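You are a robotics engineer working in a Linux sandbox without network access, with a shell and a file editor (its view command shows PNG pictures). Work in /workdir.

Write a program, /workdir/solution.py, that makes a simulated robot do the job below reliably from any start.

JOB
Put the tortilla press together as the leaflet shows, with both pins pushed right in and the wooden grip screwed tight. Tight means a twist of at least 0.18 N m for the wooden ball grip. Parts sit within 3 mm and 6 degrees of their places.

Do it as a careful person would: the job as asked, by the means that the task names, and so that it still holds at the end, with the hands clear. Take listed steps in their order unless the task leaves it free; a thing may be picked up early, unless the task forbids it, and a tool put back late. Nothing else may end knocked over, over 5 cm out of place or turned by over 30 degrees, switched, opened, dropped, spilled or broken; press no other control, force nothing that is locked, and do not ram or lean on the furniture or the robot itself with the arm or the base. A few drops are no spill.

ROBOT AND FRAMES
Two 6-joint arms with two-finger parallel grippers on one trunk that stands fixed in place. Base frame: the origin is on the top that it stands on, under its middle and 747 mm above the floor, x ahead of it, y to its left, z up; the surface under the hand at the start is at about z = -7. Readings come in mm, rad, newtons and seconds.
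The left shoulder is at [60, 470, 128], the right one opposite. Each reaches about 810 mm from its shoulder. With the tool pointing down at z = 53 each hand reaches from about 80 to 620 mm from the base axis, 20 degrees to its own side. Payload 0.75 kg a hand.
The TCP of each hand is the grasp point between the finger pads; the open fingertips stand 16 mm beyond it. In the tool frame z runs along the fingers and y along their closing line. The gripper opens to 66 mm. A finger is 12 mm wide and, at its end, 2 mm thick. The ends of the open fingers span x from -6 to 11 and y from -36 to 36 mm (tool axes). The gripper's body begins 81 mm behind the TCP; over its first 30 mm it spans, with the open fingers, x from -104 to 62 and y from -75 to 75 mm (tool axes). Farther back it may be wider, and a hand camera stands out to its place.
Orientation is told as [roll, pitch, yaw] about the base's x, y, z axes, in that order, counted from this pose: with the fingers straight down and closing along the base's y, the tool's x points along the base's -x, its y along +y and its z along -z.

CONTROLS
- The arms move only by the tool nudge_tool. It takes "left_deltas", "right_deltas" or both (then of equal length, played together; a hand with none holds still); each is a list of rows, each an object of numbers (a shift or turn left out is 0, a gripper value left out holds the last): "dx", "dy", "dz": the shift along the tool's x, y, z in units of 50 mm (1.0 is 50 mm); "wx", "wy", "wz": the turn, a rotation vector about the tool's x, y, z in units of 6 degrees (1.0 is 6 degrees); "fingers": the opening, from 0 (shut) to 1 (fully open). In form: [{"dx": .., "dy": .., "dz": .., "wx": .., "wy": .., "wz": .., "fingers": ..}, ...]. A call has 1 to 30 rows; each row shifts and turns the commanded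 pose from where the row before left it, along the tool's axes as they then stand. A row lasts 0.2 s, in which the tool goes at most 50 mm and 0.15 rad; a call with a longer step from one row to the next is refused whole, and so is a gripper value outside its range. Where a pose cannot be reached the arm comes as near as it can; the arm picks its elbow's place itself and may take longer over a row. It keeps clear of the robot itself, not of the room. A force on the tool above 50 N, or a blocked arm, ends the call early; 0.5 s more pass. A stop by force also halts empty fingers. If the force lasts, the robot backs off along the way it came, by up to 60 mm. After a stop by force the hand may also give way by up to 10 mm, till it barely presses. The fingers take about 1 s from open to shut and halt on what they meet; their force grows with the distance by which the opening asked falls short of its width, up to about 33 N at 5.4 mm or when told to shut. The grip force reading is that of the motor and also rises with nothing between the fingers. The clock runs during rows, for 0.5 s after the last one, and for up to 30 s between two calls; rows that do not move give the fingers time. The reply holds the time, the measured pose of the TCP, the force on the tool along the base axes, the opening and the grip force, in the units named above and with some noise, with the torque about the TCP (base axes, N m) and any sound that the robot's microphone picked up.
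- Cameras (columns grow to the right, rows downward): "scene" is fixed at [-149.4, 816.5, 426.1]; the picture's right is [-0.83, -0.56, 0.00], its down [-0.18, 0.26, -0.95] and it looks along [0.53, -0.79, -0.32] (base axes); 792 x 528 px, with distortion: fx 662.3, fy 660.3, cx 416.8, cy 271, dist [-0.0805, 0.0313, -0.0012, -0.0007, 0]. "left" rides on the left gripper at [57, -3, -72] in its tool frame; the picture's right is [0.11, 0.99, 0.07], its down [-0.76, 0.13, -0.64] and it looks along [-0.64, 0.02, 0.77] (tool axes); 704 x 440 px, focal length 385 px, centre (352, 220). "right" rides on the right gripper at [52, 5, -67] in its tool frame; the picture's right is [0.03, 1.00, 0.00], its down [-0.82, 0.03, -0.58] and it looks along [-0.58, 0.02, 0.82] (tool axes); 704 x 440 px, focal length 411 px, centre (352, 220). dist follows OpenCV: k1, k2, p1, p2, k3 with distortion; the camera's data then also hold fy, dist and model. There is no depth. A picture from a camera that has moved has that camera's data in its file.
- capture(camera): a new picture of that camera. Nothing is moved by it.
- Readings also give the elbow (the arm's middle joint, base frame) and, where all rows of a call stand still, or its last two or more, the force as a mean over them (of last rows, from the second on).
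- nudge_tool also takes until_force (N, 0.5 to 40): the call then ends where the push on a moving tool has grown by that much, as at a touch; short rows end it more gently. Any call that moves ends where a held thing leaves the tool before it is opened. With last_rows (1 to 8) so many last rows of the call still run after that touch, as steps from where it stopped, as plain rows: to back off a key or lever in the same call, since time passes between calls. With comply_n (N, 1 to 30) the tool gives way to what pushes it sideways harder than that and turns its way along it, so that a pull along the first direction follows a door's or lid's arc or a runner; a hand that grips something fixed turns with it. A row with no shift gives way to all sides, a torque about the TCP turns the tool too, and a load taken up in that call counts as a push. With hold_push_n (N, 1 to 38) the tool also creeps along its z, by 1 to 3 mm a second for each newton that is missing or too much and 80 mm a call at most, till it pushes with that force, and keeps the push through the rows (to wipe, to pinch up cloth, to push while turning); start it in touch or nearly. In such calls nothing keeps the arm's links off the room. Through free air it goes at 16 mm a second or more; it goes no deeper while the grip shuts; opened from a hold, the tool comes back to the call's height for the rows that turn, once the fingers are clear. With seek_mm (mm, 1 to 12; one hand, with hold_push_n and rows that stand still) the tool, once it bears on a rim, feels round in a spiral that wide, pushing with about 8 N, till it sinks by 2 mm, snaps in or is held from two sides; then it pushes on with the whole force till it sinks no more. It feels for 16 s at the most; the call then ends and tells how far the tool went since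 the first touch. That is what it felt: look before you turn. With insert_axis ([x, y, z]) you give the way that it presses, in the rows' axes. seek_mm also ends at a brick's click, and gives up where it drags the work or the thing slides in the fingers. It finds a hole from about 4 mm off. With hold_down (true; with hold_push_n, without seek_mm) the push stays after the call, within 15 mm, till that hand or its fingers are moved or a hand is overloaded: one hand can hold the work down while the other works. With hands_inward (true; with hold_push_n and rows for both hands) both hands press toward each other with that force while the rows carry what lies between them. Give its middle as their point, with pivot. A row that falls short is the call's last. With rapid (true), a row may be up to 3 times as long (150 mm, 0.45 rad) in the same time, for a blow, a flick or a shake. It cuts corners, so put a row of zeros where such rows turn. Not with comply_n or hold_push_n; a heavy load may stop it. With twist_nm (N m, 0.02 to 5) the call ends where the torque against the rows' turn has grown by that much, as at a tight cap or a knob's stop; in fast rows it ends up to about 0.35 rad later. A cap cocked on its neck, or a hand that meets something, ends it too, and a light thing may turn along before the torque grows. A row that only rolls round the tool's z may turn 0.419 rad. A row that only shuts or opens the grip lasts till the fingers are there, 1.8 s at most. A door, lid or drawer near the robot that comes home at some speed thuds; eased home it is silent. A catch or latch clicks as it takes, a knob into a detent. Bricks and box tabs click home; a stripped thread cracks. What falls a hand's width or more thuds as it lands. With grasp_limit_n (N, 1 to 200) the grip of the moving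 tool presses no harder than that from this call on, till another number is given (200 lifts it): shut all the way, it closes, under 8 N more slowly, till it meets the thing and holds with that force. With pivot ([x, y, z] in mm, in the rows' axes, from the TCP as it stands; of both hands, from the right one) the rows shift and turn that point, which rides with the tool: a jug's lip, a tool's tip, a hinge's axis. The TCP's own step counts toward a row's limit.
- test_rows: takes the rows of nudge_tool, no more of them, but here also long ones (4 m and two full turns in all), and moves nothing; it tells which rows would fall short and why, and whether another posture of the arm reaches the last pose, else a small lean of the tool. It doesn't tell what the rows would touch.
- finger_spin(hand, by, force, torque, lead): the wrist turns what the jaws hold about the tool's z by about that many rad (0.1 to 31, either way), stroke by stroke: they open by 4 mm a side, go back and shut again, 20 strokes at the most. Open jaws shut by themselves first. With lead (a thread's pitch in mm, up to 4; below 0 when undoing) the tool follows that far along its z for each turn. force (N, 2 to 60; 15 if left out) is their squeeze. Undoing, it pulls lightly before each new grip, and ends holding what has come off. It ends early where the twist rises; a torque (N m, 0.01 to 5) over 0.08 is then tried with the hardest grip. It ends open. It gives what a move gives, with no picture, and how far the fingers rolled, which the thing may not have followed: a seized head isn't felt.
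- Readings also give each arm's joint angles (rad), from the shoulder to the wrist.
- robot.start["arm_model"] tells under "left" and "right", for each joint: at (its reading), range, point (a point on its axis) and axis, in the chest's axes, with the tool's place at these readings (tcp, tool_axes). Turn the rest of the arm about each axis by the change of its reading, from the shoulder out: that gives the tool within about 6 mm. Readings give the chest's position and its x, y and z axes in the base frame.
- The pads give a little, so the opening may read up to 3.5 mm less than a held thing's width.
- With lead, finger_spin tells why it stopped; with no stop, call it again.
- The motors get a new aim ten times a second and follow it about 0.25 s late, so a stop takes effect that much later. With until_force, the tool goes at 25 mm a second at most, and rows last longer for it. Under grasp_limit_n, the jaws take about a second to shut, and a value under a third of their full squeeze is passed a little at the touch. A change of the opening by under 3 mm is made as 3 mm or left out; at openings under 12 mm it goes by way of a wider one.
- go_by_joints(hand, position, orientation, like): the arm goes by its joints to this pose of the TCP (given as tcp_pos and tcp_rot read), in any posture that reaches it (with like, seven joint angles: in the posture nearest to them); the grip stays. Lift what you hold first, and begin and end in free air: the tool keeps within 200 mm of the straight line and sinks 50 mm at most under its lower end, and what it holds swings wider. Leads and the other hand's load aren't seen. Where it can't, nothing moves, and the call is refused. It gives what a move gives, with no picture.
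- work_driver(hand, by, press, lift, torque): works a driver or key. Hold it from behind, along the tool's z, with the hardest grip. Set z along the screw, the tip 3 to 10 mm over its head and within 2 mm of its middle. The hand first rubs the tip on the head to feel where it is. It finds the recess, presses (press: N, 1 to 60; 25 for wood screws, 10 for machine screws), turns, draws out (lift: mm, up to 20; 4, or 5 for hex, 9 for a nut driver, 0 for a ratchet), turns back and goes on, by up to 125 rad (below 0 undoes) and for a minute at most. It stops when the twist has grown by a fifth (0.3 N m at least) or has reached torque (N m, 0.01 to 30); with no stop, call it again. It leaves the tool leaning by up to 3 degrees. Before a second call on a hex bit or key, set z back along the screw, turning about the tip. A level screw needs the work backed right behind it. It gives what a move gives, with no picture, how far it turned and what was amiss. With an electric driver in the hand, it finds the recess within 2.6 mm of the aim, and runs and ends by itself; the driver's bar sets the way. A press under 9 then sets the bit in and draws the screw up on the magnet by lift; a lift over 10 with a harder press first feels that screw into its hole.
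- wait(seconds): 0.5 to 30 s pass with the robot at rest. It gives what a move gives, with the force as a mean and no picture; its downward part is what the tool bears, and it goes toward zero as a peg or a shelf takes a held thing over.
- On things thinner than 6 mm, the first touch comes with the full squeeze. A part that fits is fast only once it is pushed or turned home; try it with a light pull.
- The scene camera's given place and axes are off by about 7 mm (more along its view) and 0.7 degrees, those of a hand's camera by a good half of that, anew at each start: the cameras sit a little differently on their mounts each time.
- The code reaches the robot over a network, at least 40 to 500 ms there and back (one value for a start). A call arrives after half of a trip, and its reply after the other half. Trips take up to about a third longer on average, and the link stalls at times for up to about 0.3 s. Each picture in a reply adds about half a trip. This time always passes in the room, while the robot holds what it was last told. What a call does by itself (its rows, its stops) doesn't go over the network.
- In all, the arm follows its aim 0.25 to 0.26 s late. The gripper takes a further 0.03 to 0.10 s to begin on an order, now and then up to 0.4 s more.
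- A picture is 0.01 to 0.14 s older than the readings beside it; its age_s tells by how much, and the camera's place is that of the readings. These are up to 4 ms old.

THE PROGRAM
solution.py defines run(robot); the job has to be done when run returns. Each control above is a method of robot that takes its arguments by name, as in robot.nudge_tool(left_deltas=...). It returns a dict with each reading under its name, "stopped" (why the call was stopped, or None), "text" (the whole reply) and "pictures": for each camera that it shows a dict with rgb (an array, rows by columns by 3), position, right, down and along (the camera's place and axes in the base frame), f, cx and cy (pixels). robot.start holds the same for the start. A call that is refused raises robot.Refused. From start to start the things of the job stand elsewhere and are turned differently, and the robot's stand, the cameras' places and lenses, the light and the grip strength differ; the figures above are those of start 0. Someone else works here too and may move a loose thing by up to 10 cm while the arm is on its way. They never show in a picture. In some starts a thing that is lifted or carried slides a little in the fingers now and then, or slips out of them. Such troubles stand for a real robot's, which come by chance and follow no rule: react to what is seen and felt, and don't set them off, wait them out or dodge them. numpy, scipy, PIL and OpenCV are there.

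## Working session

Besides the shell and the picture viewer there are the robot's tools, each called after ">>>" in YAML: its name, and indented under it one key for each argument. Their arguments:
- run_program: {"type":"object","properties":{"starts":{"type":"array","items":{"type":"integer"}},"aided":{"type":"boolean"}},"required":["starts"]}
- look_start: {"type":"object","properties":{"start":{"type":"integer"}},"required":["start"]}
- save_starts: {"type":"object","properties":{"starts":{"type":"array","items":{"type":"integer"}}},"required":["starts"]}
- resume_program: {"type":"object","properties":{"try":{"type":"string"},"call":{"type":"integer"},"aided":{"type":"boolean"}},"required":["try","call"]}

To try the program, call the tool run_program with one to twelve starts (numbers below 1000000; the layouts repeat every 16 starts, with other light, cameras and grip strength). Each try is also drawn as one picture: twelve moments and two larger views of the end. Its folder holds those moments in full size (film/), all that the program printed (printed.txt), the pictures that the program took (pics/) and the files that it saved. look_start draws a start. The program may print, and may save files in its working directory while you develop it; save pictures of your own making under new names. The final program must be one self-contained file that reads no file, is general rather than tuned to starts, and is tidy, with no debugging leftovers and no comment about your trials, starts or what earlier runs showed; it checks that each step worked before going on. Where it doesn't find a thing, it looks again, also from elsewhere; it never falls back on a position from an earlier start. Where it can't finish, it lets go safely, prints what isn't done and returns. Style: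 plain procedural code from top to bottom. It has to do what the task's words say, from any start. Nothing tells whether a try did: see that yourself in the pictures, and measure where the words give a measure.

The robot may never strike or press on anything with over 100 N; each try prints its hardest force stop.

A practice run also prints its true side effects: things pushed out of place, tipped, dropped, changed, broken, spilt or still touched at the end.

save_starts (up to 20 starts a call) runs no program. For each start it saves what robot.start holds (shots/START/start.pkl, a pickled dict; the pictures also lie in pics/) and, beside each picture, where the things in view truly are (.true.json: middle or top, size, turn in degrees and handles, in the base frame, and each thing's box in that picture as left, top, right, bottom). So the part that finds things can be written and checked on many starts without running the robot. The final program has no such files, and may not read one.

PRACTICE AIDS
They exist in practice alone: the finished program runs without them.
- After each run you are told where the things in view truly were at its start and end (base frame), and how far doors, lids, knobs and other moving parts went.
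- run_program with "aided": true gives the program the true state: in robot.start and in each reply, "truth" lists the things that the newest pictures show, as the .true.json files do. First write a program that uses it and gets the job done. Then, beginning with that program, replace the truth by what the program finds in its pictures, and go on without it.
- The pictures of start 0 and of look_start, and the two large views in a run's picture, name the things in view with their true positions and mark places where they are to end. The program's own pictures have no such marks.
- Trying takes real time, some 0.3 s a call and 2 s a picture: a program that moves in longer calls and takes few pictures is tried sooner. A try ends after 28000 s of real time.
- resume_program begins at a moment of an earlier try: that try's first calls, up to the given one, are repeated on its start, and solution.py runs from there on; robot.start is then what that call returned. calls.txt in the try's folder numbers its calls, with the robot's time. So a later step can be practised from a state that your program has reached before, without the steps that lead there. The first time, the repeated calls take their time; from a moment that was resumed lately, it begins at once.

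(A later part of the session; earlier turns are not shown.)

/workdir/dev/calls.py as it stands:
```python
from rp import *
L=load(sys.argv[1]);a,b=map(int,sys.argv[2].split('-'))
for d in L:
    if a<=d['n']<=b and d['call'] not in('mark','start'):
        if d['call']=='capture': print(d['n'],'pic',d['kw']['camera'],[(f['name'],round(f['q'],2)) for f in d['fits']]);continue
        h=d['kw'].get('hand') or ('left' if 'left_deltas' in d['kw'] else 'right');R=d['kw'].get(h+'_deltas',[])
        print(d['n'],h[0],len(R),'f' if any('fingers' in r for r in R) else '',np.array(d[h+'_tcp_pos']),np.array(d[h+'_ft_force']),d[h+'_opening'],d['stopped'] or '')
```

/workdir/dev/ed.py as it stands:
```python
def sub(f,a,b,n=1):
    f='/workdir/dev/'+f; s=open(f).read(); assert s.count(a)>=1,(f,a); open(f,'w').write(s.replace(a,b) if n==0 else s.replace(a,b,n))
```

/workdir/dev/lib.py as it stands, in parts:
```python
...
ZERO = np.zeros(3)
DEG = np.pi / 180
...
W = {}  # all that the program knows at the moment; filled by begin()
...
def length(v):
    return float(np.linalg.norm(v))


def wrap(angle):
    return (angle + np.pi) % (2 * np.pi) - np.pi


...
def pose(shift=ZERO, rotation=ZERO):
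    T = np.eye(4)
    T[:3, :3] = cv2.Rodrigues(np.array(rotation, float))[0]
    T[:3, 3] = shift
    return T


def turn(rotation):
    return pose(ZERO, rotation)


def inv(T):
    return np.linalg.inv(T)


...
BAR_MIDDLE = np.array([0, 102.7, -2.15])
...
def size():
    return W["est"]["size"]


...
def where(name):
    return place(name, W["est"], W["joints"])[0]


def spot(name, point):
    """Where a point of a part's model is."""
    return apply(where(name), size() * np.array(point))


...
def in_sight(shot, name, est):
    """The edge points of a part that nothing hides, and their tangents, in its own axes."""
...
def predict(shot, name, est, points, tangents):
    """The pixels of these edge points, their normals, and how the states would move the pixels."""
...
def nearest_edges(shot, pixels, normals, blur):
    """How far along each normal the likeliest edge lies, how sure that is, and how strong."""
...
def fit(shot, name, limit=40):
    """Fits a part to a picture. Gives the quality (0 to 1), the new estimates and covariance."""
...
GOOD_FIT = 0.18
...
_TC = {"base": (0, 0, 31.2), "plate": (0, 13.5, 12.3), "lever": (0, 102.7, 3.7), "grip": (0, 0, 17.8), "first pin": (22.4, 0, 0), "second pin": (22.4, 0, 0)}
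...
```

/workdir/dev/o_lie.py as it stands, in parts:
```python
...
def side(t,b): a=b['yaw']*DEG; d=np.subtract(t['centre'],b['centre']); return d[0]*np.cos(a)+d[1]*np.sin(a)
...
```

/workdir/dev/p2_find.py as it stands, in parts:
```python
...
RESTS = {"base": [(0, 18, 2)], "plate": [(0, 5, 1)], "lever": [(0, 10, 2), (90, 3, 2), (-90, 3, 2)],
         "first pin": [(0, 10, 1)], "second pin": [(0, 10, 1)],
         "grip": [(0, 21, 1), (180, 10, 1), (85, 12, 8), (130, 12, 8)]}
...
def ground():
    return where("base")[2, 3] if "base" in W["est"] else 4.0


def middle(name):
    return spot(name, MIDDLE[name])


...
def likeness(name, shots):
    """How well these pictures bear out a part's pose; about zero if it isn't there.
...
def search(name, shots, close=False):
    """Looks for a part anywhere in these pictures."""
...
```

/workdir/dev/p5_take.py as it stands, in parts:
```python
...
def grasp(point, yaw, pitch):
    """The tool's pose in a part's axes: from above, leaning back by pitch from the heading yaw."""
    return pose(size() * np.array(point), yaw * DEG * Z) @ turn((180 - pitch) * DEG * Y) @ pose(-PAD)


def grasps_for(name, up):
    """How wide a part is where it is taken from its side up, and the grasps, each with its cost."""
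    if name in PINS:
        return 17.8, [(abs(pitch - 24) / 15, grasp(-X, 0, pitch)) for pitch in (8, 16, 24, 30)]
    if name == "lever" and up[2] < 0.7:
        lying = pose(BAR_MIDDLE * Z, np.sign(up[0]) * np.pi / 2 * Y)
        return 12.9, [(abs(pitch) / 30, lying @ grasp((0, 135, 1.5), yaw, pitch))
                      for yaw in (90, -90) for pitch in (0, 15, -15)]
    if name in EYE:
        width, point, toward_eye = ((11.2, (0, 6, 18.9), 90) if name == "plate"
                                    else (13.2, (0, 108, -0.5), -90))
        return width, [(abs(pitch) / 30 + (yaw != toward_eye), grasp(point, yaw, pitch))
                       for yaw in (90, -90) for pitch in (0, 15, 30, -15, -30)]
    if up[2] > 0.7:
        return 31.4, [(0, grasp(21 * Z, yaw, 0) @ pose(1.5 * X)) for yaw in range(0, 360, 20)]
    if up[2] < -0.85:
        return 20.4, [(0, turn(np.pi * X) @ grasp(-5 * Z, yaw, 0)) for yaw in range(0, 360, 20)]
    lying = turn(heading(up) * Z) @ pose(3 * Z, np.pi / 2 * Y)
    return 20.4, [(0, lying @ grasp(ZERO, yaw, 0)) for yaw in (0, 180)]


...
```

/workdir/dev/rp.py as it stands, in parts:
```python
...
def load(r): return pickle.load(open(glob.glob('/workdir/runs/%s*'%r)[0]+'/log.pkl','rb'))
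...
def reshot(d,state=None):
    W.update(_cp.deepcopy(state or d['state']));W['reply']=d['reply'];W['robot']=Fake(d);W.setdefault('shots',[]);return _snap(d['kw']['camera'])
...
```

View /tmp/m.png

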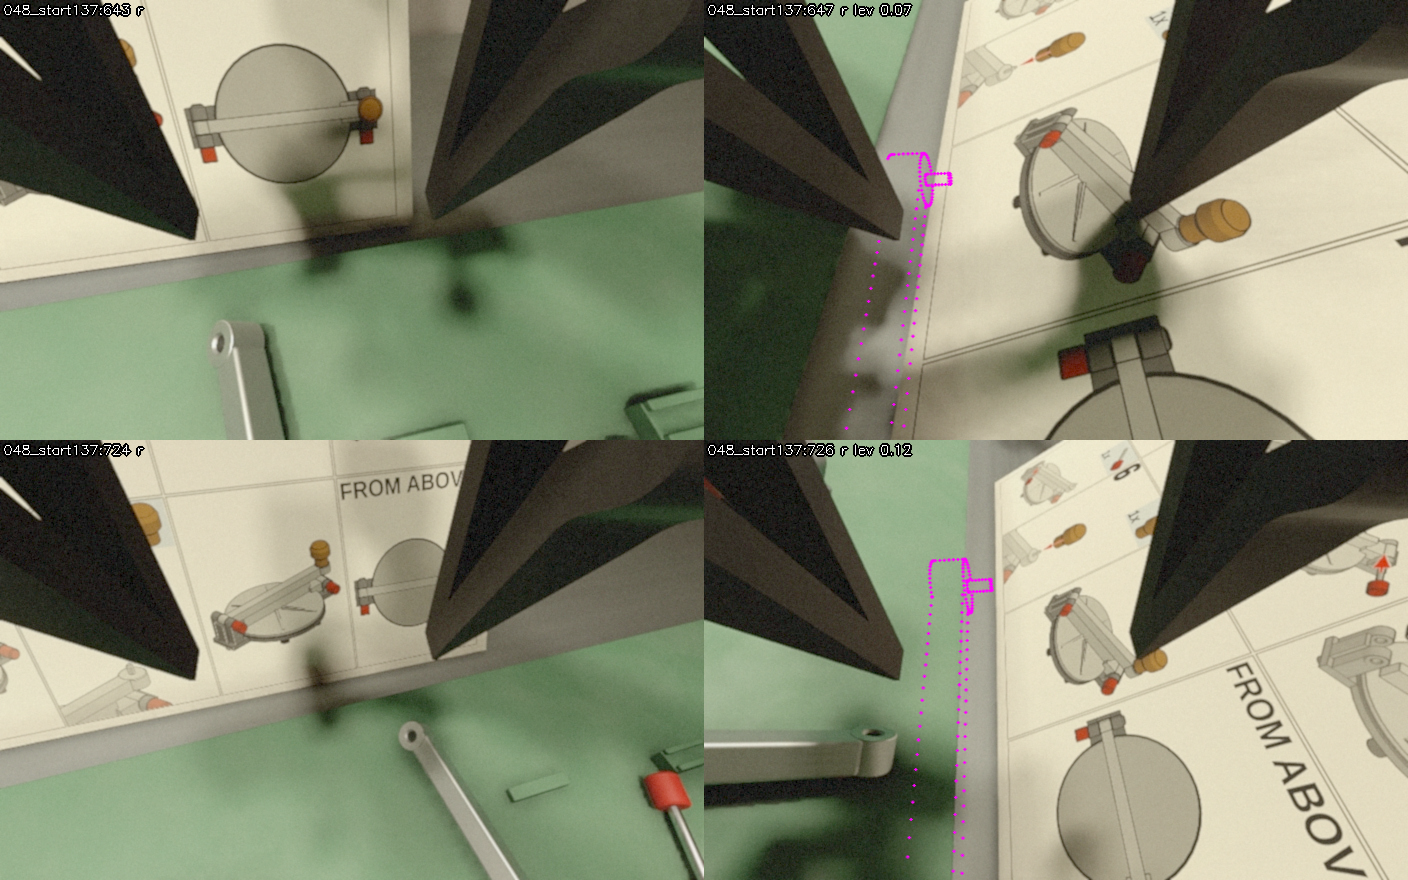

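```bash
cd /workdir/dev; cat p2_find.py; python3 rp.py 1 048_start137:593,595,597,599
```

```text
# ---------------------------------------------------------------- finding the parts

GREEN = np.array([-0.7, -0.3])
CELL = 2.5
GRID = np.dstack(np.meshgrid(np.arange(70, 640, CELL), np.arange(-620, 660, CELL), 0, indexing="ij"))
COLOUR = {"base": "not green", "plate": "not green", "lever": "not green", "grip": "wood",
          "first pin": "red", "second pin": "red"}
MIDDLE = {"base": 18 * Z, "plate": 5 * Z, "lever": BAR_MIDDLE, "grip": 23 * Z,
          "first pin": ZERO, "second pin": ZERO}
# How a part may rest: its tilt about its y in degrees, the height of its middle over the board,
# and how many of its headings look alike from afar.
RESTS = {"base": [(0, 18, 2)], "plate": [(0, 5, 1)], "lever": [(0, 10, 2), (90, 3, 2), (-90, 3, 2)],
         "first pin": [(0, 10, 1)], "second pin": [(0, 10, 1)],
         "grip": [(0, 21, 1), (180, 10, 1), (85, 12, 8), (130, 12, 8)]}
ROLLS_ON_BASE = {"plate": (0,), "lever": (0, 0.6, -0.6)}
SLANT = {"base": 0.002, "plate": 0.02, "lever": 0.04, "grip": (0.1, 0.1, 0),
         "first pin": (0, 0.2, 0), "second pin": (0, 0.2, 0)}
TWIN = {"first pin": "second pin", "second pin": "first pin", "lever": "plate"}


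def ground():
    return where("base")[2, 3] if "base" in W["est"] else 4.0


def middle(name):
    return spot(name, MIDDLE[name])


def learn_colours(hand, shots):
    """Notes how grey and the board's green look to this camera."""
    tints = np.vstack([shot["tint"][(shot["free"] > 0) & (shot["rgb"][..., 1] > 50)][::20]
                       for shot in shots])
    greenness = (tints @ GREEN).clip(-0.25, 0.6)
    divide = np.percentile(greenness, (10, 95)).mean()
    for _ in range(6):
        grey = greenness < divide
        divide = 0.55 * np.median(greenness[grey]) + 0.45 * np.median(greenness[~grey])
    W["colours"][hand] = np.median(tints[grey], 0), divide


def coloured(shot, colour):
    grey, divide = W["colours"][shot["hand"]]
    red, blue = np.moveaxis(shot["tint"] - grey, 2, 0)
    if colour == "red":
        return (red > 0.4) & (red - blue > 0.35)
    if colour == "wood":
        return (red > 0.12) & (red - blue > 0.3) & (blue < -0.5 * red)
    return (shot["tint"] @ GREEN > divide) == (colour == "green")


def camera_of(shot):
    return place(shot["hand"] + " camera", W["est"], shot["joints"])[0]


def from_above(shot, image, height):
    """The image as it would lie on a level plane; zero where the camera doesn't see well."""
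    camera = camera_of(shot)
    near = np.linalg.norm(GRID - camera[:3, 3], axis=2) < 1.8 * camera[2, 3] + 30
    return sample(np.float32(image) * shot["free"], project(shot, camera, GRID + height * Z)) * near


def find_board(shots):
    """The green board's middle, with x toward the leaflet, and its half width and length."""
    votes = sum(from_above(shot, coloured(shot, "green") - 0.4, ground()) for shot in shots)
    green = cv2.morphologyEx(np.uint8(votes > 0), cv2.MORPH_OPEN, np.ones((9, 9), np.uint8))
    patches = cv2.connectedComponents(green)[1]
    board = (green > 0) & (np.bincount(patches.ravel())[patches] > 1500)
    if board.sum() < 5000:
        raise Setback("the green board isn't in sight")
    centre, sides, angle = cv2.minAreaRect(np.float32(GRID[board][:, :2]))
    across = np.arctan(np.tan((angle + 90 * (sides[0] > sides[1])) * DEG))
    W["board"], W["board size"] = pose((*centre, 0), across * Z), np.sort(sides) / 2


def footprint(name, T, points):
    """Which of the points lie straight below the part when it has that pose."""
    below = points.reshape(-1, 3) * [1, 1, 0] - 200 * Z
    return behind(name, T, T[:3, 3] + 1e5 * Z, below).reshape(points.shape[:-1])


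def resting(name, at, yaw, tilt, height):
    return (pose((*at[:2], ground() + height * size()), yaw * Z) @ turn(tilt * DEG * Y)
            @ pose(-size() * MIDDLE[name]))


def mistaken(name):
    """Whether the part would lie inside another one that looks like it."""
    if TWIN.get(name) not in W["est"]:
        return False
    point = apply(inv(where(TWIN[name])), middle(name)) / size()
    return hidden(SHAPES[TWIN[name]]["hulls"], point, point[None], 3)[0]


def standing_out(shot):
    """Where the picture differs from its wider surroundings, as on a slim thing on any ground."""
    around = np.float32(cv2.medianBlur(np.ascontiguousarray(shot["rgb"]), 71))
    return (abs(shot["rgb"] - around) / (around + 14)).max(2) > 0.13


def outline_matches(shot, name):
    """Places and turns at which the part's colour and outline show, each with its score."""
    height = ground() + RESTS[name][0][1]
    solid = coloured(shot, "not green") - 0.5
    solid = from_above(shot, 0.5 * solid + standing_out(shot) if name == "lever" else solid, height)
    colour = cv2.GaussianBlur(from_above(shot, coloured(shot, COLOUR[name]), height), (0, 0), 2)
    allowed = (colour > 0.35) & (apply(inv(W["board"]), GRID)[..., 0] < W["board size"][0] + 12)
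    if name in PINS and TWIN[name] in W["est"]:
        eye = camera_of(shot)[:3, 3]
        rays = unit(GRID + height * Z - eye)
        allowed &= np.linalg.norm(np.cross(rays, middle(TWIN[name]) - eye), axis=2) > 14
    if not allowed.any():
        return []
    half = 54
    cells = CELL * np.dstack(np.mgrid[-half:half + 1, -half:half + 1, 0:1])
    template = np.float32(footprint(name, resting(name, ZERO, 0, 0, 0), cells))
    template = cv2.GaussianBlur(template, (0, 0), 1) - cv2.GaussianBlur(template, (0, 0), 5)
    template /= template.clip(0).sum()
    yaws = [0] if name == "grip" else range(0, 180 if name == "lever" else 360, 5)
    area = find_objects(np.uint8(solid != 0))[0]
    scores = np.array([cv2.filter2D(solid[area], -1, cv2.warpAffine(
        template, cv2.getRotationMatrix2D((half, half), yaw, 1), template.shape),
        borderType=cv2.BORDER_CONSTANT) for yaw in yaws])
    scores += colour[area] * (COLOUR[name] != "not green")
    scores *= allowed[area]
    peaks = (scores > 0.3) & (scores == maximum_filter(scores, (7, 17, 17), mode=("wrap", "nearest", "nearest")))
    return [(scores[k, i, j], GRID[area][i, j], yaws[k] * DEG, shot) for k, i, j in np.argwhere(peaks)]


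def likeness(name, shots):
    """How well these pictures bear out a part's pose; about zero if it isn't there.
    Of the loose lever only the ends count, since any straight edge looks like its bar."""
    total = 0
    for shot in shots:
        edges = in_sight(shot, name, W["est"])
        if name == "lever" and not W["parent"][name]:
            edges = [rows[abs(edges[0][:, 1] - BAR_MIDDLE[1]) > 85] for rows in edges]
        if len(edges[0]) >= 15:
            strength = nearest_edges(shot, *predict(shot, name, W["est"], *edges)[:2], 1.3)[2]
            total += (strength.mean() - 0.8 * GOOD_FIT) * len(strength) ** 0.75
    return total


def try_pose(name, guess, doubt, shots, own, limit):
    """Fits a guess of a pose to its own picture and then to the others, leaving the filter as it is.
    Gives the likeness, the new estimates and their covariance."""
    start, result = (W["est"], W["cov"]), (0, W["est"], W["cov"])
    W["est"], W["cov"] = dict(start[0]), start[1].copy()
    assume(name, guess, *doubt)
    if see(own, name, limit):
        for shot in shots:
            if shot is not own:
                see(shot, name)
        if not mistaken(name):
            result = likeness(name, shots), W["est"], W["cov"]
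    W["est"], W["cov"] = start
    return result


def look_alikes(T):
    """Poses in which the lever's bar lies on the same line, with the stud up or to a side."""
    bar = pose(size() * BAR_MIDDLE)
    poses = [T @ bar @ pose(slide * Y, roll * DEG * Y) @ turn(swing * DEG * Z) @ inv(bar)
             for slide, roll, swing in product((0, -22, 22), range(0, 360, 90), (0, 180))]
    return [T for T in poses if T[2, 2] > -0.7]


def search(name, shots, close=False):
    """Looks for a part anywhere in these pictures."""
    matches, guesses = [match for shot in shots for match in outline_matches(shot, name)], []
    if name in W["est"]:
        attach(name, None)
        on_base = [seat(name) @ pose(abs(roll) * 25 * Z, roll * Y) for roll in ROLLS_ON_BASE.get(name, ())]
        guesses += product([where(name)] + on_base, shots)
    for _, at, yaw, shot in sorted(matches, key=lambda match: -match[0])[:2 if name == "grip" else 6]:
        for tilt, height, turns in RESTS[name]:
            guesses += [(resting(name, at, yaw + 2 * np.pi * i / turns, tilt, height), shot)
                        for i in range(turns)]
    tried = [(0, W["est"], W["cov"])]
    for T, own in guesses:
        up = abs(T[2, :3])
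        tried.append(try_pose(name, T, (30 - 25 * up, SLANT[name] + 0.2 * up), shots, own, 9))
    proof, est, cov = max(tried, key=itemgetter(0))
    if proof and close and name == "lever":
        tried += [try_pose(name, T, ((6, 9, 6), (0.02, 0.06, 0.02)), shots, own, 25)
                  for T, own in product(look_alikes(est[name]), (shots[0], shots[2]))]
    proof, W["est"], W["cov"] = max(tried, key=itemgetter(0))
    return proof > 0
```

View /tmp/m.png

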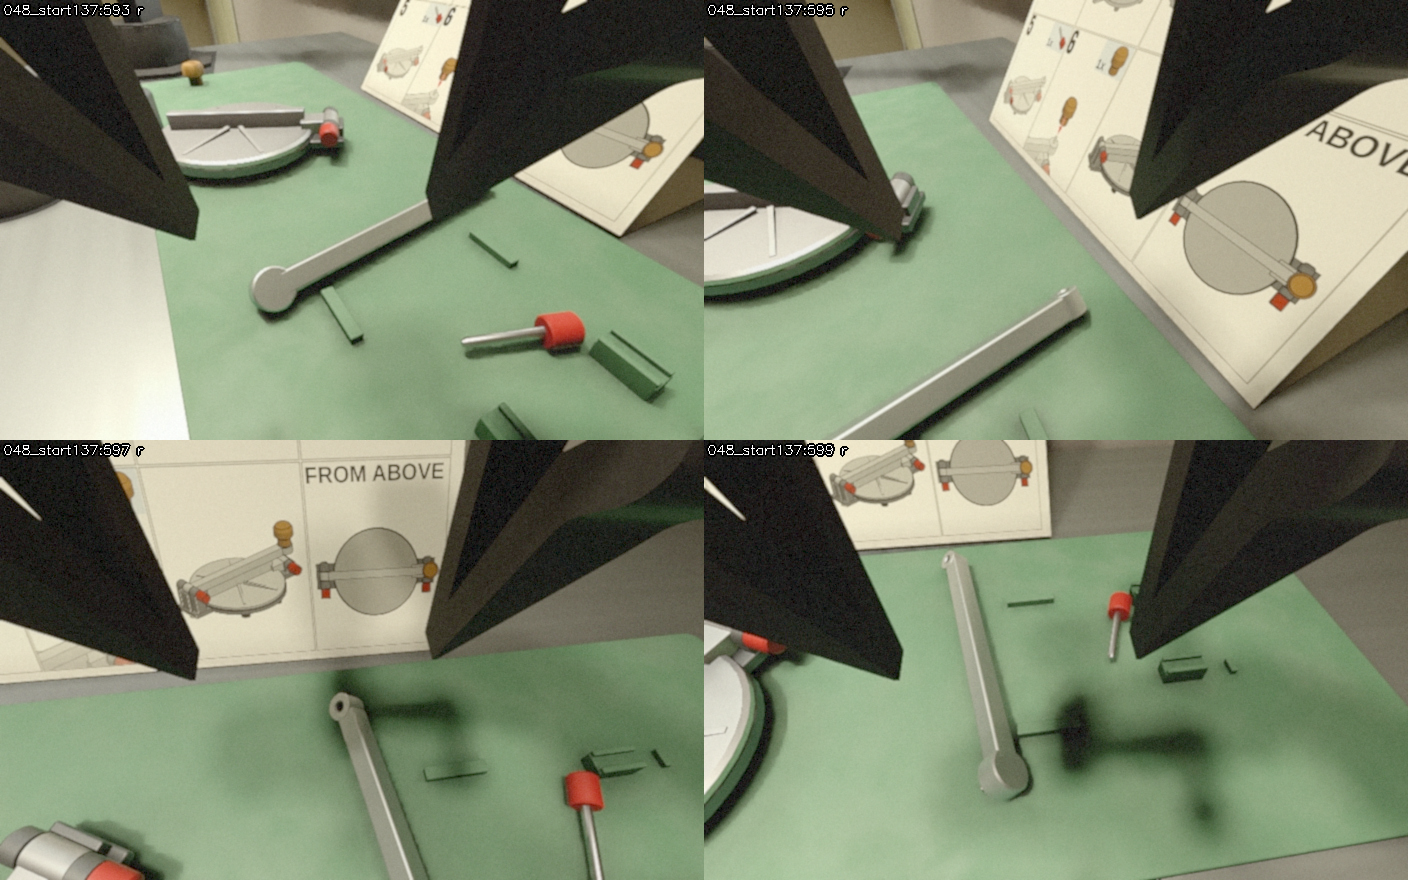

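```bash
cd /workdir/dev; grep -n "^PAD\|^BAR_MIDDLE\|^STUD_TOP\|^BOSS_TOP\|^HAND_BODY" p*.py; cat o_lev.py; cat rp.py; cat t_stuck.py; cat build.py; cat wrap.py
```

```text
p1_core.py:139:BAR_MIDDLE = np.array([0, 102.7, -2.15])
p1_core.py:140:STUD_TOP = np.array([0, 201.9, 16.0])
p1_core.py:143:BOSS_TOP = 5.3
p1_core.py:199:HAND_BODY = box((-104, -75, -130), (62, 75, -81), 25)
p3_move.py:3:PAD = np.array([2.5, 0, 10])  # the point of the tool at which things are held
import os;os.environ["OMP_NUM_THREADS"]=os.environ["OPENBLAS_NUM_THREADS"]="1"
from rp import *
cv2.setNumThreads(1); lib.see=_see
def res(shots,close,t):
    ok=search('lever',shots,close)
    if not ok: return 'none'
    return 'err %.0f yaw %.0f up %.1f L %.0f'%(length(spot('lever',_TC['lever'])-t['centre']),wrap(heading(where('lever')[:3,1])-np.pi/2-t['yaw']*DEG)/DEG,where('lever')[2,2],likeness('lever',shots))
for run in sorted(sum([glob.glob('/workdir/runs/%s*'%a) for a in sys.argv[1:]],[])):
    if not os.path.exists(run+'/log.pkl'): continue
    L=pickle.load(open(run+'/log.pkl','rb')); caps=[d for d in L if d['call']=='capture']; m=[d for d in L if d['call']=='mark'][0]
    def tr(n): return ([t for d in [L[0]['start']]+[c for c in caps if c['n']<=n] for t in d.get('truth') or [] if 'lever' in t['name']])[-1]
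    ds=[d for d in caps if d['kw']['camera']=='right'][:3+(run[-12:].split('/')[-1]>='042')]
    shots=[reshot(d,{**m['state'],'joints':d['state']['joints']}) for d in ds]; W['est'].pop('lever',None)
    out=['wide '+res(shots,False,tr(ds[-1]['n']))+' T%d'%tr(ds[-1]['n'])['tilt']]
    for line in open(run+'/notes.txt'):
        if 'located lever' in line:
            n=int(line[1:line.index(']')]); shots=[reshot(d) for d in [d for d in caps if d['n']<=n][-4:]]
            far=length(middle('lever')-tr(n)['centre'])>130
            out.append('%d%s '%(n,' FAR'*far)+res(shots,True,tr(n)))
            if len(out)>1 and int(run.split('start')[1])%16!=12: break
    print(run.split('start')[1],' | '.join(out),flush=True)
import os;os.environ["OMP_NUM_THREADS"]=os.environ["OPENBLAS_NUM_THREADS"]="1"
import sys,glob,pickle;sys.path.insert(0,'/workdir/dev')
import lib
from lib import *
from lib import _snap,_see,_cp,_TC,_TN
def load(r): return pickle.load(open(glob.glob('/workdir/runs/%s*'%r)[0]+'/log.pkl','rb'))
class Fake:
    def __init__(s,d): s.d=d
    def capture(s,camera): return {'pictures':{camera:{**s.d['picture'],'rgb':cv2.imdecode(s.d['picture']['rgb'],1)}}}
def reshot(d,state=None):
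    W.update(_cp.deepcopy(state or d['state']));W['reply']=d['reply'];W['robot']=Fake(d);W.setdefault('shots',[]);return _snap(d['kw']['camera'])
def overlay(shot,fits,z=1):
    im=cv2.resize(((shot['rgb'][:,:,::-1]/255.)**.6*255).astype(np.uint8),None,fx=z,fy=z,interpolation=cv2.INTER_CUBIC);P=[]
    for name,est,ok in fits:
        e=in_sight(shot,name,est)
        if len(e[0]):
            P=predict(shot,name,est,*e)[0]
            for u in P: cv2.circle(im,tuple((((u+.5)*z-.5)*8).round().astype(int).tolist()),8,((255,255,0) if name!='base' else (0,255,255)) if ok else (255,0,255),-1,cv2.LINE_AA,3)
    return np.ascontiguousarray(im[::-1,::-1]),((np.array([703,439])-np.median(P,0))*z if len(P) else np.array([352,220])*z)
def sheet(ims,cols,out='/tmp/m.png'):
    while len(ims)%cols: ims.append(ims[0]*0)
    cv2.imwrite(out,np.vstack([np.hstack(ims[i:i+cols]) for i in range(0,len(ims),cols)]))
def label(im,t): cv2.putText(im,t,(3,14),0,.45,(0,0,0),3);cv2.putText(im,t,(3,14),0,.45,(255,255,255),1);return im
if __name__=='__main__':
    # rp.py zoom run:a-b run:n ...   zoom<=1 whole picture; >1 crop round the last fitted part
    z=float(sys.argv[1]);ims=[]
    for a in sys.argv[2:]:
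        r,ns=a.split(':');L=load(r)
        for n in ns.split(','):
          n,_,xy=n.partition('@');lo,hi=int(n.split('-')[0]),int(n.split('-')[-1])
          for d in L:
            if d['call']=='capture' and lo<=d['n']<=hi:
                s=reshot(d)
                if d['fits']: W['parent']=d['fits'][-1]['parent']
                im,c=overlay(s,[(f['name'],f['est'],f['ok']) for f in d['fits']],max(z,1))
                if xy: c=np.array(list(map(float,xy.split('x'))))*z
                im=cv2.resize(im,None,fx=z,fy=z,interpolation=cv2.INTER_AREA) if z<=1 else cv2.getRectSubPix(im,(400,340),tuple(map(float,c)))
                ims.append(label(im,'%s:%d %s '%(r,d['n'],s['hand'][0])+' '.join('%s %.2f'%(f['name'][:3],f['q']) for f in d['fits'])))
    sheet(ims,min(len(ims),max(1,1450//ims[0].shape[1])))
__all__=[k for k in globals() if not k.startswith('__')]

def trial(robot):
    global begin, take, next_step
    b, t, ns = begin, take, next_step
    restore(robot, BLOB)
    def first():
        global take, next_step
        next_step = ns
        take = lambda name: "right"
        try: set_pin("second pin")
        finally: take = t
        W["fitted"].add("second pin")
        return False
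    next_step = first
    done = False
    for attempt in range(6):
        try:
            if attempt:
                clear_hands(); inspect_press(HANDS[attempt % 2])
            while "second pin" not in W["fitted"]:
                next_step()
            print("ok"); return
        except (Setback, robot.Refused) as trouble:
            print(f"Setback: {trouble}."); mark('setback')
# build.py [final | trial.py [run_dir mark]] -> solution.py
import sys,glob,pickle,base64,zlib
s='\n\n'.join(open(f).read() for f in sorted(glob.glob('/workdir/dev/p[0-9]_*.py')))
import re
if sys.argv[1:]==['final']: s=re.sub(r'(?m)^ *(note|mark)\(.*\n','',s)
else:
    s+=open('/workdir/dev/wrap.py').read()
    open('/workdir/dev/lib.py','w').write(s)
    if len(sys.argv)>2:
        m=[d for d in pickle.load(open(glob.glob('/workdir/runs/'+sys.argv[2]+'*')[0]+'/log.pkl','rb')) if d['call']=='mark' and sys.argv[3] in (d['tag'],str(d['n']))][-1]
        s+='\nBLOB=%r\n_N[0]=%d\n'%(base64.b64encode(zlib.compress(pickle.dumps(m['state']))),m['n']);print('resume at call',m['n'])
    if len(sys.argv)>1: s+=open(sys.argv[1]).read()
open('/workdir/solution.py','w').write(s);compile(s,'s','exec')


# ================================================================ development wrapper
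import pickle as _pk, copy as _cp, traceback as _tb, time as _tm, base64 as _b64, zlib as _zl
np.set_printoptions(precision=1, suppress=True, linewidth=200)
_LOG = []
_N = [0]
def _state():
    return _cp.deepcopy({k: v for k, v in W.items() if k not in ("robot", "reply", "shots")})
class _Spy:
    def __init__(s, r): s.r = r; s.start = r.start; s.Refused = r.Refused; s.truth = r.start.get("truth")
    def __getattr__(s, name):
        def call(**kw):
            r = getattr(s.r, name)(**kw); _N[0] += 1
            d = {k: v for k, v in r.items() if k != "pictures"}
            d.update(call=name, kw=kw, n=_N[0])
            if r.get("truth"): s.truth = r["truth"]
            if name == "capture":
                p = dict(r["pictures"][kw["camera"]]); p["rgb"] = cv2.imencode(".jpg", p["rgb"], [cv2.IMWRITE_JPEG_QUALITY, 98, cv2.IMWRITE_JPEG_SAMPLING_FACTOR, cv2.IMWRITE_JPEG_SAMPLING_FACTOR_444])[1]
                d.update(picture=p, state=_state(), reply={k: v for k, v in W["reply"].items() if k != "pictures"}, fits=[])
            else:
                ex = [l for l in r["text"].split("\n") if not l.startswith(("left_", "right_", "chest", "t:")) and "allow a turn" not in l and "mean" not in l and not l.startswith("stops so far")]
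                if ex: note("!", " | ".join(ex)[:300])
            _LOG.append(d); return r
        return call
_snap, _see = snap, see
def snap(hand):
    s = _snap(hand); s["log"] = _LOG[-1]; return s
def see(shot, name, *a, **k):
    if __import__("sys")._getframe(1).f_code.co_name == "try_pose": return _see(shot, name, *a, **k)
    before = _state(); res = []; global fit; f0 = fit
    def f1(*a, **k): res.append(f0(*a, **k)); return res[-1]
    fit = f1
    try: ok = _see(shot, name, *a, **k)
    finally: fit = f0
    shot["log"]["fits"].append(dict(name=name, q=res[-1][0], ok=ok, before=before, est=_cp.deepcopy(res[-1][1]), parent=dict(W["parent"])))
    if not ok: note("not seen", shot["log"]["n"], name, res[-1][0])
    return ok
_TXT = []
def note(*a): _TXT.append("[%d] " % _N[0] + " ".join(("%.2f" % x if isinstance(x, float) else str(x)) for x in a))
def mark(tag):
    _LOG.append(dict(call="mark", tag=tag, n=_N[0], state=_state())); note("==", tag, "t=%.0f" % W["reply"]["t"])
def restore(robot, blob):
    W.update(_pk.loads(_zl.decompress(_b64.b64decode(blob)))); W["robot"] = robot; W["reply"] = robot.start; W["shots"] = []
_TN = {"base": "tortilla press base", "plate": "press top plate", "lever": "press lever", "grip": "wooden ball grip", "first pin": "hinge pin", "second pin": "hinge pin"}
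_TC = {"base": (0, 0, 31.2), "plate": (0, 13.5, 12.3), "lever": (0, 102.7, 3.7), "grip": (0, 0, 17.8), "first pin": (22.4, 0, 0), "second pin": (22.4, 0, 0)}
def truth(name):
    c = [t for t in (W["robot"].truth or []) if t["name"] == _TN[name]]
    if name in W["est"]: c.sort(key=lambda t: length(t["centre"] - spot(name, _TC[name])))
    return c[0] if c else None
def cheat(name):
    c = [t for t in W["robot"].start["truth"] if t["name"] == _TN[name]]
    if not c: return
    t = c[-1 if name == "second pin" else 0]
    T = pose(t["centre"], (t["yaw"] + (180 if name in PINS else 0)) * DEG * Z) @ turn((np.pi if name == "grip" and t["tilt"] > 90 else 0) * X) @ pose(-np.array(_TC[name]) * size())
    flat = name in ("base", "plate")
    assume(name, T, (8, 8, 5), (0.002, 0.002, 0.05) if flat else (0.05, 0.1, 0.05))
def tell(*names):
    for n in names:
        t = truth(n); T = where(n)
        print("   ", n, "est", spot(n, _TC[n]), "yaw %.1f" % (heading(T[:3, 0]) / DEG), "true", t and (t["centre"], t["yaw"], t["tilt"]))
_run = globals().get("run")
def run(robot):
    spy = _Spy(robot); t0 = _tm.process_time()
    _LOG.append(dict(call="start", n=0, start={k: (v if k != "pictures" else {c: {a: b for a, b in p.items() if a != "rgb"} for c, p in v.items()}) for k, v in robot.start.items()}))
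    try: (globals().get("trial") or _run)(spy)
    except Exception: print(_tb.format_exc()[-1500:])
    finally:
        mark("end"); note("cpu %.0f s" % (_tm.process_time() - t0)); open("notes.txt", "w").write("\n".join(_TXT) + "\n"); _pk.dump(_LOG, open("log.pkl", "wb"))
```

```bash
cd /workdir/dev; mkdir -p ../old48; cp p[0-9]_*.py ../old48/; python3 - <<'E'
from ed import sub
sub('p2_find.py','''RESTS = {"base": [(0, 18, 2)], "plate": [(0, 5, 1)], "lever": [(0, 10, 2), (90, 3, 2), (-90, 3, 2)],
         "first pin": [(0, 10, 1)], "second pin": [(0, 10, 1)],
''','''RESTS = {"base": [(0, 18, 2)], "plate": [(0, 5, 1)], "first pin": [(0, 10, 1)], "second pin": [(0, 10, 1)],
         "lever": [(0, 10, 2), (90, 3, 2), (-90, 3, 2), (132, 11, 2), (-132, 11, 2)],
''')
sub('p2_find.py','''    """Whether the part would lie inside another one that looks like it."""
''','''    """Whether the part would lie inside another one that looks like it, or the lever on nothing."""
    if name == "lever" and "base" in W["est"] and length(middle(name) - middle("base")) > 110:
        lowest = min(spot(name, end)[2] for end in (ZERO, 2 * BAR_MIDDLE))
        if not -15 < lowest - ground() < 30:
            return True
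''')
sub('p2_find.py','''    """Poses in which the lever's bar lies on the same line, with the stud up or to a side."""
    bar = pose(size() * BAR_MIDDLE)
    poses = [T @ bar @ pose(slide * Y, roll * DEG * Y) @ turn(swing * DEG * Z) @ inv(bar)
             for slide, roll, swing in product((0, -22, 22), range(0, 360, 90), (0, 180))]
    return [T for T in poses if T[2, 2] > -0.7]
''','''    """Poses in which the lever's bar lies on the same line, either way round and in any of its rests."""
    bar, level = pose(size() * BAR_MIDDLE), np.arctan2(T[2, 0], T[2, 2])
    rolls = sorted((wrap(level + rest[0] * DEG) for rest in RESTS["lever"]), key=abs)
    return [T @ bar @ pose(slide * Y, roll * Y) @ turn(swing * Z) @ inv(bar)
            for slide, roll, swing in product((0, -22, 22), [0] + rolls[1:], (0, np.pi))]
''')
sub('p5_take.py','''        lying = pose(BAR_MIDDLE * Z, np.sign(up[0]) * np.pi / 2 * Y)
        return 12.9, [(abs(pitch) / 30, lying @ grasp((0, 135, 1.5), yaw, pitch))
                      for yaw in (90, -90) for pitch in (0, 15, -15)]
''','''        width, roll = (12.9, np.sign(up[0]) * np.pi / 2) if up[2] > -0.4 else (17.2, np.arctan2(up[0], up[2]))
        lying = pose(BAR_MIDDLE * Z, roll * Y)
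        return width, [(abs(pitch) / 30, lying @ grasp((0, 135, 1.5), yaw, pitch))
                       for yaw in (90, -90) for pitch in (0, 15, -15)]
''')
E
python3 build.py
cat > /tmp/t137.py <<'E'
import sys;sys.path.insert(0,'/workdir/dev')
from rp import *
import time
cv2.setNumThreads(1); lib.see=_see
run='/workdir/runs/048_start137'
L=pickle.load(open(run+'/log.pkl','rb')); caps=[d for d in L if d['call']=='capture']
def tr(n): return ([t for d in [L[0]['start']]+[c for c in caps if c['n']<=n] for t in d.get('truth') or [] if 'lever' in t['name']])[-1]
for n,close in ((599,True),(607,False),(625,True),(643,True),(666,True),(724,True)):
    shots=[reshot(d) for d in [d for d in caps if d['n']<=n][-4:]]; t=tr(n); t0=time.time()
    ok=search('lever',shots,close)
    print(n,ok,'err %.0f'%length(spot('lever',_TC['lever'])-t['centre']),where('lever')[2,:3].round(2).tolist(),'L %.0f'%likeness('lever',shots),middle('lever')[2]-ground(),'%.0fs'%(time.time()-t0),[round(fit(s,'lever')[0],2) for s in shots])
E
python3 /tmp/t137.py; python3 calls.py 048_start137 599-625 | cut -c1-100 | grep -c capture
```

```text
599 True err 11 [-0.77, 0.01, -0.64] L 17 14.90964667504393 17s [0.39, 0.34, 0.44, 0.41]
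607 True err 12 [-0.78, 0.01, -0.63] L 17 14.11812154774611 9s [0.3, 0.33, 0.35, 0.47]
625 True err 12 [-0.75, 0.02, -0.67] L 23 15.523592392950452 16s [0.37, 0.46, 0.42, 0.37]
643 True err 208 [0.81, 0.12, -0.57] L 13 1.4131763884910047 15s [0.25, 0.37, 0.37, 0.36]
666 True err 161 [0.72, -0.07, -0.69] L 21 -2.400648679225642 17s [0.31, 0.31, 0.38, 0.39]
724 True err 12 [-0.78, 0.02, -0.63] L 19 14.245496226432799 8s [0.29, 0.45, 0.32, 0.39]
0
```

```bash
cd /workdir/dev; sed -n '/^def in_sight/,/^def see(/p' p1_core.py; sed -n '/^def see(/,/^$/p' p1_core.py
```

```text
def in_sight(shot, name, est):
    """The edge points of a part that nothing hides, and their tangents, in its own axes."""
    hand, scale = shot["hand"], est["size"]
    if name == hand:
        return (np.vstack(both_fingers(FINGER_EDGES[:, :3], shot["opening"][hand])),
                np.vstack(both_fingers(FINGER_EDGES[:, 3:6], 0)))
    camera = place(hand + " camera", est, shot["joints"])[0]
    T, eye = place(name, est, shot["joints"])[0], camera[:3, 3]
    points, tangents = outline(SHAPES[name]["edges"], apply(inv(T), eye) / scale)
    world = apply(T, points * scale)
    pixels = project(shot, camera, world)
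    seen = np.flatnonzero((sample(shot["free"], pixels[None])[0] > 0.5)
                          & (abs(pixels - shot["centre"]) < shot["centre"] - 3).all(1))
    for other in PARTS:
        if other in est:
            seen = seen[~behind(other, place(other, est, shot["joints"])[0], eye, world[seen])]
    back = inv(place(OTHER[hand], est, shot["joints"])[0])
    hulls = [ConvexHull(finger).equations * [1, 1, 1, -1] for body in FINGER_BODIES
             for finger in both_fingers(body, shot["opening"][OTHER[hand]])]
    seen = seen[~hidden(hulls, apply(back, eye), apply(back, world[seen]), 1.0)]
    return points[seen], tangents[seen]


def predict(shot, name, est, points, tangents):
    """The pixels of these edge points, their normals, and how the states would move the pixels."""
    camera, camera_basis = place(shot["hand"] + " camera", est, shot["joints"])
    T, basis = place(name, est, shot["joints"])
    world = apply(T, points * (est["size"] if name in PARTS else 1))
    pixels = project(shot, camera, world)
    along = unit(project(shot, camera, world + 0.01 * tangents @ T[:3, :3].T) - pixels)
    depth = (world - camera[:3, 3]) @ camera[:3, 2]
    slope = ((shot["f"] * camera[:3, :2].T - (pixels - shot["centre"])[..., None] * camera[:3, 2])
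             / depth[:, None, None])
    motion = np.concatenate([slope, np.cross(world[:, None], slope)], 2) @ (basis - camera_basis)
    if name in PARTS:
        motion[..., -1] = (slope * (world - T[:3, 3])[:, None]).sum(2)
    return pixels, along[:, ::-1] * [1, -1], motion


def nearest_edges(shot, pixels, normals, blur):
    """How far along each normal the likeliest edge lies, how sure that is, and how strong."""
    steps = np.arange(-3 * blur - 1, 3 * blur + 1.1, 0.5)
    tensor = sample(shot["tensor"], pixels[:, None] + steps[:, None] * normals[:, None])
    energy, strength = edge_strength(tensor, normals[:, :1], normals[:, 1:])
    slope = cv2.GaussianBlur(np.sqrt(energy), (5, 1), 1.0)
    before, here, after = slope[:, :-2], slope[:, 1:-1], slope[:, 2:]
    peak = (here > before) & (here >= after)
    offsets = steps[1:-1] + 0.25 * peak * (before - after) / np.minimum(before - 2 * here + after, -1e-9)
    odds = peak * strength[:, 1:-1] ** 2 * np.exp(-0.5 * (offsets / blur) ** 2)
    best = np.arange(len(pixels)), odds.argmax(1)
    return offsets[best], odds[best] / (odds.sum(1) + 0.15), odds[best]


def likely_changes(shot, name, points, tangents, limit):
    """Searches what the filter deems possible, within about limit pixels, for changes that put
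    the model on edges."""
    skip = max(1, len(points) // 130)
    pixels, normals, motion = predict(shot, name, W["est"], points[::skip], tangents[::skip])
    values, vectors = np.linalg.eigh(W["cov"])
    root = vectors * np.sqrt(values.clip(0))
    modes, sizes, directions = np.linalg.svd(motion.reshape(-1, STATES) @ root, full_matrices=False)
    modes, sizes = np.float32(modes[:, :7] * sizes[:7]), sizes[:7] / np.sqrt(len(pixels)) + 1e-6
    if sizes[0] < 1.5:
        return [np.zeros(STATES)]
    random = np.random.default_rng(0)
    kept, width = np.zeros((1, 7)), np.where(sizes > 1.5, np.minimum(1.3, limit / sizes), 0.3)
    for reach in [r for r in (8, 4) if min(sizes[0], limit) > 1.5 * r] + [2, 2, 1]:
        tried = np.repeat(kept, 3000 // len(kept), 0)
        tried = np.vstack([kept, tried + width * random.standard_normal(tried.shape)])
        moved = np.float32(pixels) + (np.float32(tried) @ modes.T).reshape(len(tried), -1, 2)
        score = edge_score(*edge_maps(shot, reach, name in PARTS), moved, normals)
        kept = tried[np.argsort(0.002 * (tried ** 2).sum(1) - score)[:60]]
        width = np.minimum(0.7, 0.6 * reach / sizes)
    return [root @ directions[:7].T @ kept[0]] + ([np.zeros(STATES)] if sizes[0] < 8 else [])


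def fit(shot, name, limit=40):
    """Fits a part to a picture. Gives the quality (0 to 1), the new estimates and covariance."""
    best = 0.0, W["est"], W["cov"]
    edges = in_sight(shot, name, W["est"])
    if len(edges[0]) < (50 if name == "base" else 15):
        return best
    for change in likely_changes(shot, name, *edges, limit):
        for step, blur in enumerate((2.5, 2.0, 1.5, 1.5, 1.2, 1.2)):
            est = corrected(W["est"], change)
            if step % 3 == 0:
                edges = in_sight(shot, name, est)
            if len(edges[0]) < 15:
                break
            pixels, normals, motion = predict(shot, name, est, *edges)
            offsets, sure, strength = nearest_edges(shot, pixels, normals, blur)
            jacobian = np.einsum("ij,ijk->ik", normals, motion)
            weight = sure / blur ** 2 * min(0.6, 90 / len(sure))
            change, cov = weigh(jacobian, offsets + jacobian @ change, weight)
        else:
            if strength.mean() > best[0]:
                best = float(strength.mean()), corrected(W["est"], change), cov
    return best


GOOD_FIT = 0.18


def see(shot, name, limit=40):
def see(shot, name, limit=40):
    """Updates the filter if the part shows in the picture about where it is thought to be."""
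    quality, est, cov = fit(shot, name, limit)
    if quality > GOOD_FIT:
        W["est"], W["cov"] = est, cov
    return quality > GOOD_FIT
```

```bash
cd /workdir/dev; cat > o_cross.py <<'E'
from rp import *
cv2.setNumThreads(1); lib.see=_see
def cross(shots,lim=0.5):
    out=[];tot=0
    for shot in shots:
        e=in_sight(shot,'lever',W['est'])
        if len(e[0])<3: out.append(None); continue
        P,N,_=predict(shot,'lever',W['est'],*e)
        bar=predict(shot,'lever',W['est'],e[0],0*e[1]+Y)[1]
        k=abs((N*bar).sum(1))<0.87
        if k.sum()<6: out.append(None); continue
        s=nearest_edges(shot,P[k],N[k],1.3)[2]; out.append((int(k.sum()),round(float(s.mean()),2))); tot+=(s.mean()-0.8*GOOD_FIT)*len(s)**.75
    return round(tot,1),out
if __name__=='__main__':
  for run in sorted(sum([glob.glob('/workdir/runs/%s*'%a) for a in sys.argv[1:]],[])):
    if not os.path.exists(run+'/log.pkl'): continue
    L=pickle.load(open(run+'/log.pkl','rb')); caps=[d for d in L if d['call']=='capture']
    def tr(n): return ([t for d in [L[0]['start']]+[c for c in caps if c['n']<=n] for t in d.get('truth') or [] if 'lever' in t['name']])[-1]
    k=0
    for line in open(run+'/notes.txt'):
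        if 'located lever True' in line:
            n=int(line[1:line.index(']')]); ds=[d for d in caps if d['n']<=n][-4:]; nx=[d for d in caps if d['n']>n][0]
            shots=[reshot(d) for d in ds]; W.update(_cp.deepcopy(nx['state']))
            if W['parent']['lever']: continue
            err=length(spot('lever',_TC['lever'])-tr(n)['centre']); k+=1
            if k<2 or (err>20 and k<10) or tr(n)['tilt']>20 and k<5: print(run.split('start')[1],n,'err %.0f T%d L %.0f'%(err,tr(n)['tilt'],likeness('lever',shots)),*cross(shots),flush=True)
E
python3 o_cross.py 048 046
```

```text
117 82 err 10 T0 L 26 8.9 [(65, 0.31), (40, 0.25), (12, 0.39), (61, 0.23)]
118 76 err 4 T0 L 18 10.1 [(60, 0.34), (41, 0.3), (72, 0.14), (54, 0.32)]
119 87 err 4 T3 L 12 6.2 [(74, 0.23), (40, 0.25), (15, 0.26), (73, 0.2)]
120 125 err 3 T0 L 15 7.0 [(63, 0.33), (51, 0.22), (73, 0.14), (43, 0.23)]
121 40 err 3 T0 L 25 9.3 [(63, 0.24), (40, 0.29), (13, 0.38), (61, 0.29)]
123 119 err 3 T0 L 17 9.9 [(72, 0.26), (40, 0.32), (69, 0.12), (66, 0.35)]
125 113 err 2 T0 L 28 10.7 [(62, 0.35), (72, 0.26), (15, 0.22), (65, 0.26)]
127 40 err 12 T2 L 18 8.4 [(61, 0.29), (50, 0.27), (68, 0.18), (44, 0.26)]
131 159 err 3 T3 L 5 4.8 [(72, 0.21), (41, 0.19), (31, 0.08), (65, 0.29)]
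132 80 err 7 T0 L 8 0.3 [(92, 0.14), (41, 0.11), (14, 0.11), (64, 0.2)]
172 40 err 2 T0 L 13 5.3 [(51, 0.2), (82, 0.17), (37, 0.17), (66, 0.27)]
172 136 err 2 T90 L 15 6.1 [(38, 0.19), (97, 0.24), (44, 0.2), (37, 0.24)]
172 269 err 3 T90 L 21 7.5 [(35, 0.17), (93, 0.25), (44, 0.24), (38, 0.29)]
172 499 err 46 T42 L 2 0.5 [(9, 0.03), (10, 0.2), (9, 0.29), None]
172 507 err 123 T42 L 5 -1.9 [None, None, None, (37, 0.02)]
172 531 err 48 T42 L 3 2.0 [(17, 0.48), None, (10, 0.0), None]
172 539 err 79 T42 L -1 -2.8 [None, (36, 0.03), (12, 0.11), (11, 0.0)]
188 40 err 1 T0 L 2 0.3 [(52, 0.1), (81, 0.12), (46, 0.07), (66, 0.27)]
122 78 err 3 T0 L -4 -3.0 [(65, 0.0), (97, 0.14), (48, 0.17), (43, 0.14)]
126 78 err 6 T0 L 4 0.7 [(62, 0.18), (41, 0.18), (75, 0.05), (44, 0.25)]
128 84 err 10 T0 L 8 -1.6 [(88, 0.13), (40, 0.12), (12, 0.1), (60, 0.12)]
129 81 err 9 T0 L 4 0.2 [(61, 0.16), (48, 0.16), (74, 0.06), (46, 0.25)]
130 80 err 1 T20 L 21 12.0 [(50, 0.19), (46, 0.35), (51, 0.26), (63, 0.38)]
133 87 err 12 T0 L 22 6.3 [(74, 0.2), (40, 0.27), (12, 0.39), (64, 0.2)]
134 81 err 7 T0 L 11 7.1 [(60, 0.29), (41, 0.26), (70, 0.15), (48, 0.25)]
135 80 err 3 T0 L 2 -1.9 [(65, 0.05), (35, 0.1), (26, 0.16), (89, 0.17)]
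136 87 err 4 T0 L 19 9.2 [(62, 0.34), (95, 0.24), (67, 0.13), (43, 0.28)]
137 40 err 10 T0 L 18 6.1 [(68, 0.26), (40, 0.2), (13, 0.34), (61, 0.19)]
137 625 err 14 T132 L 1 -9.9 [(97, 0.01), (39, 0.01), (12, 0.0), (60, 0.01)]
137 643 err 188 T132 L 17 -10.1 [(62, 0.01), (23, 0.0), (60, 0.0), (57, 0.01)]
137 666 err 167 T132 L -2 -8.5 [(23, 0.01), (39, 0.01), (32, 0.0), (61, 0.0)]
137 688 err 154 T132 L -10 -8.9 [(26, 0.0), (42, 0.0), (42, 0.0), (58, 0.02)]
137 696 err 141 T132 L -1 -9.1 [(48, 0.01), (72, 0.01), (37, 0.02), (25, 0.01)]
137 704 err 144 T132 L -16 -9.3 [(25, 0.0), (62, 0.0), (32, 0.02), (64, 0.01)]
139 112 err 8 T0 L 22 11.3 [(87, 0.26), (40, 0.29), (90, 0.15), (67, 0.38)]
204 40 err 9 T0 L 1 0.5 [(52, 0.12), (83, 0.11), (38, 0.06), (64, 0.28)]
```

```bash
cd /workdir/dev; sed -n '/^def snap/,/^def /p' p1_core.py; grep -n '"est"\]' p3_move.py p1_core.py | head -40
```

```text
def snap(hand):
    """A new picture of a hand's camera, with its edges worked out."""
    picture = W["robot"].capture(camera=hand)["pictures"][hand]
    shot = {"hand": hand, "joints": W["joints"], "opening": {h: opening(h) for h in HANDS},
            "f": picture["f"], "centre": np.array([picture["cx"], picture["cy"]]) - 0.5,
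            "rgb": picture["rgb"], "maps": {}}
    rgb = cv2.GaussianBlur(np.float32(picture["rgb"]), (0, 0), 0.8)
    level = 32 * (cv2.GaussianBlur(rgb, (0, 0), 5) + 14)
    gx = cv2.transform(cv2.Scharr(rgb, cv2.CV_32F, 1, 0) / level, CONTRASTS)
    gy = cv2.transform(cv2.Scharr(rgb, cv2.CV_32F, 0, 1) / level, CONTRASTS)
    xx, xy, yy = (np.einsum("ijk,ijk->ij", a, b) for a, b in ((gx, gx), (gx, gy), (gy, gy)))
    clutter = cv2.GaussianBlur(np.sqrt(xx + yy), (0, 0), 4) ** 2
    shot["tensor"] = np.dstack([xx, xy, yy, clutter])
    fingers = np.zeros(xx.shape, np.uint8)
    for body in FINGER_BODIES:
        for points in both_fingers(body, opening(hand)):
            pixels = project(shot, W["est"][hand + " camera"], points)
            cv2.fillConvexPoly(fingers, cv2.convexHull(np.int32(pixels.round())), 1)
    shot["free"] = 1 - cv2.dilate(fingers, np.ones((9, 9), np.uint8))
    logs = np.log(cv2.GaussianBlur(rgb, (0, 0), 1) + 8)
    shot["tint"] = logs[..., ::2] - logs[..., 1:2]
    return shot


def edge_strength(tensor, nx, ny):
p3_move.py:27:                                           for name in names if name in W["est"]])
p3_move.py:148:    twists = chain(hand, W["joints"][hand] + W["est"][hand + " joints"])[1]
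p3_move.py:228:    eye = W["est"][hand + " camera"][:3, 3] * [1, 0, 1]
p3_move.py:243:        sight = np.linspace((goal @ W["est"][hand + " camera"])[:3, 3], target, 12)
p1_core.py:275:    est = W["est"]
p1_core.py:293:    return W["est"]["size"]
p1_core.py:313:    return place(name, W["est"], W["joints"])[0]
p1_core.py:335:    W["est"][name], W["parent"][name] = value, parent
p1_core.py:342:    T, before = place(name, W["est"], W["joints"])
p1_core.py:343:    W["est"][name], W["parent"][name] = (inv(where(parent)) @ T if parent else T), parent
p1_core.py:344:    after = place(name, W["est"], W["joints"])[1]
p1_core.py:365:        W["est"][hand] = pose(keep * W["est"][hand][:3, 3], keep * rotation_of(W["est"][hand]))
p1_core.py:424:            pixels = project(shot, W["est"][hand + " camera"], points)
p1_core.py:525:    pixels, normals, motion = predict(shot, name, W["est"], points[::skip], tangents[::skip])
p1_core.py:546:    best = 0.0, W["est"], W["cov"]
p1_core.py:547:    edges = in_sight(shot, name, W["est"])
p1_core.py:552:            est = corrected(W["est"], change)
p1_core.py:564:                best = float(strength.mean()), corrected(W["est"], change), cov
p1_core.py:575:        W["est"], W["cov"] = est, cov
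```

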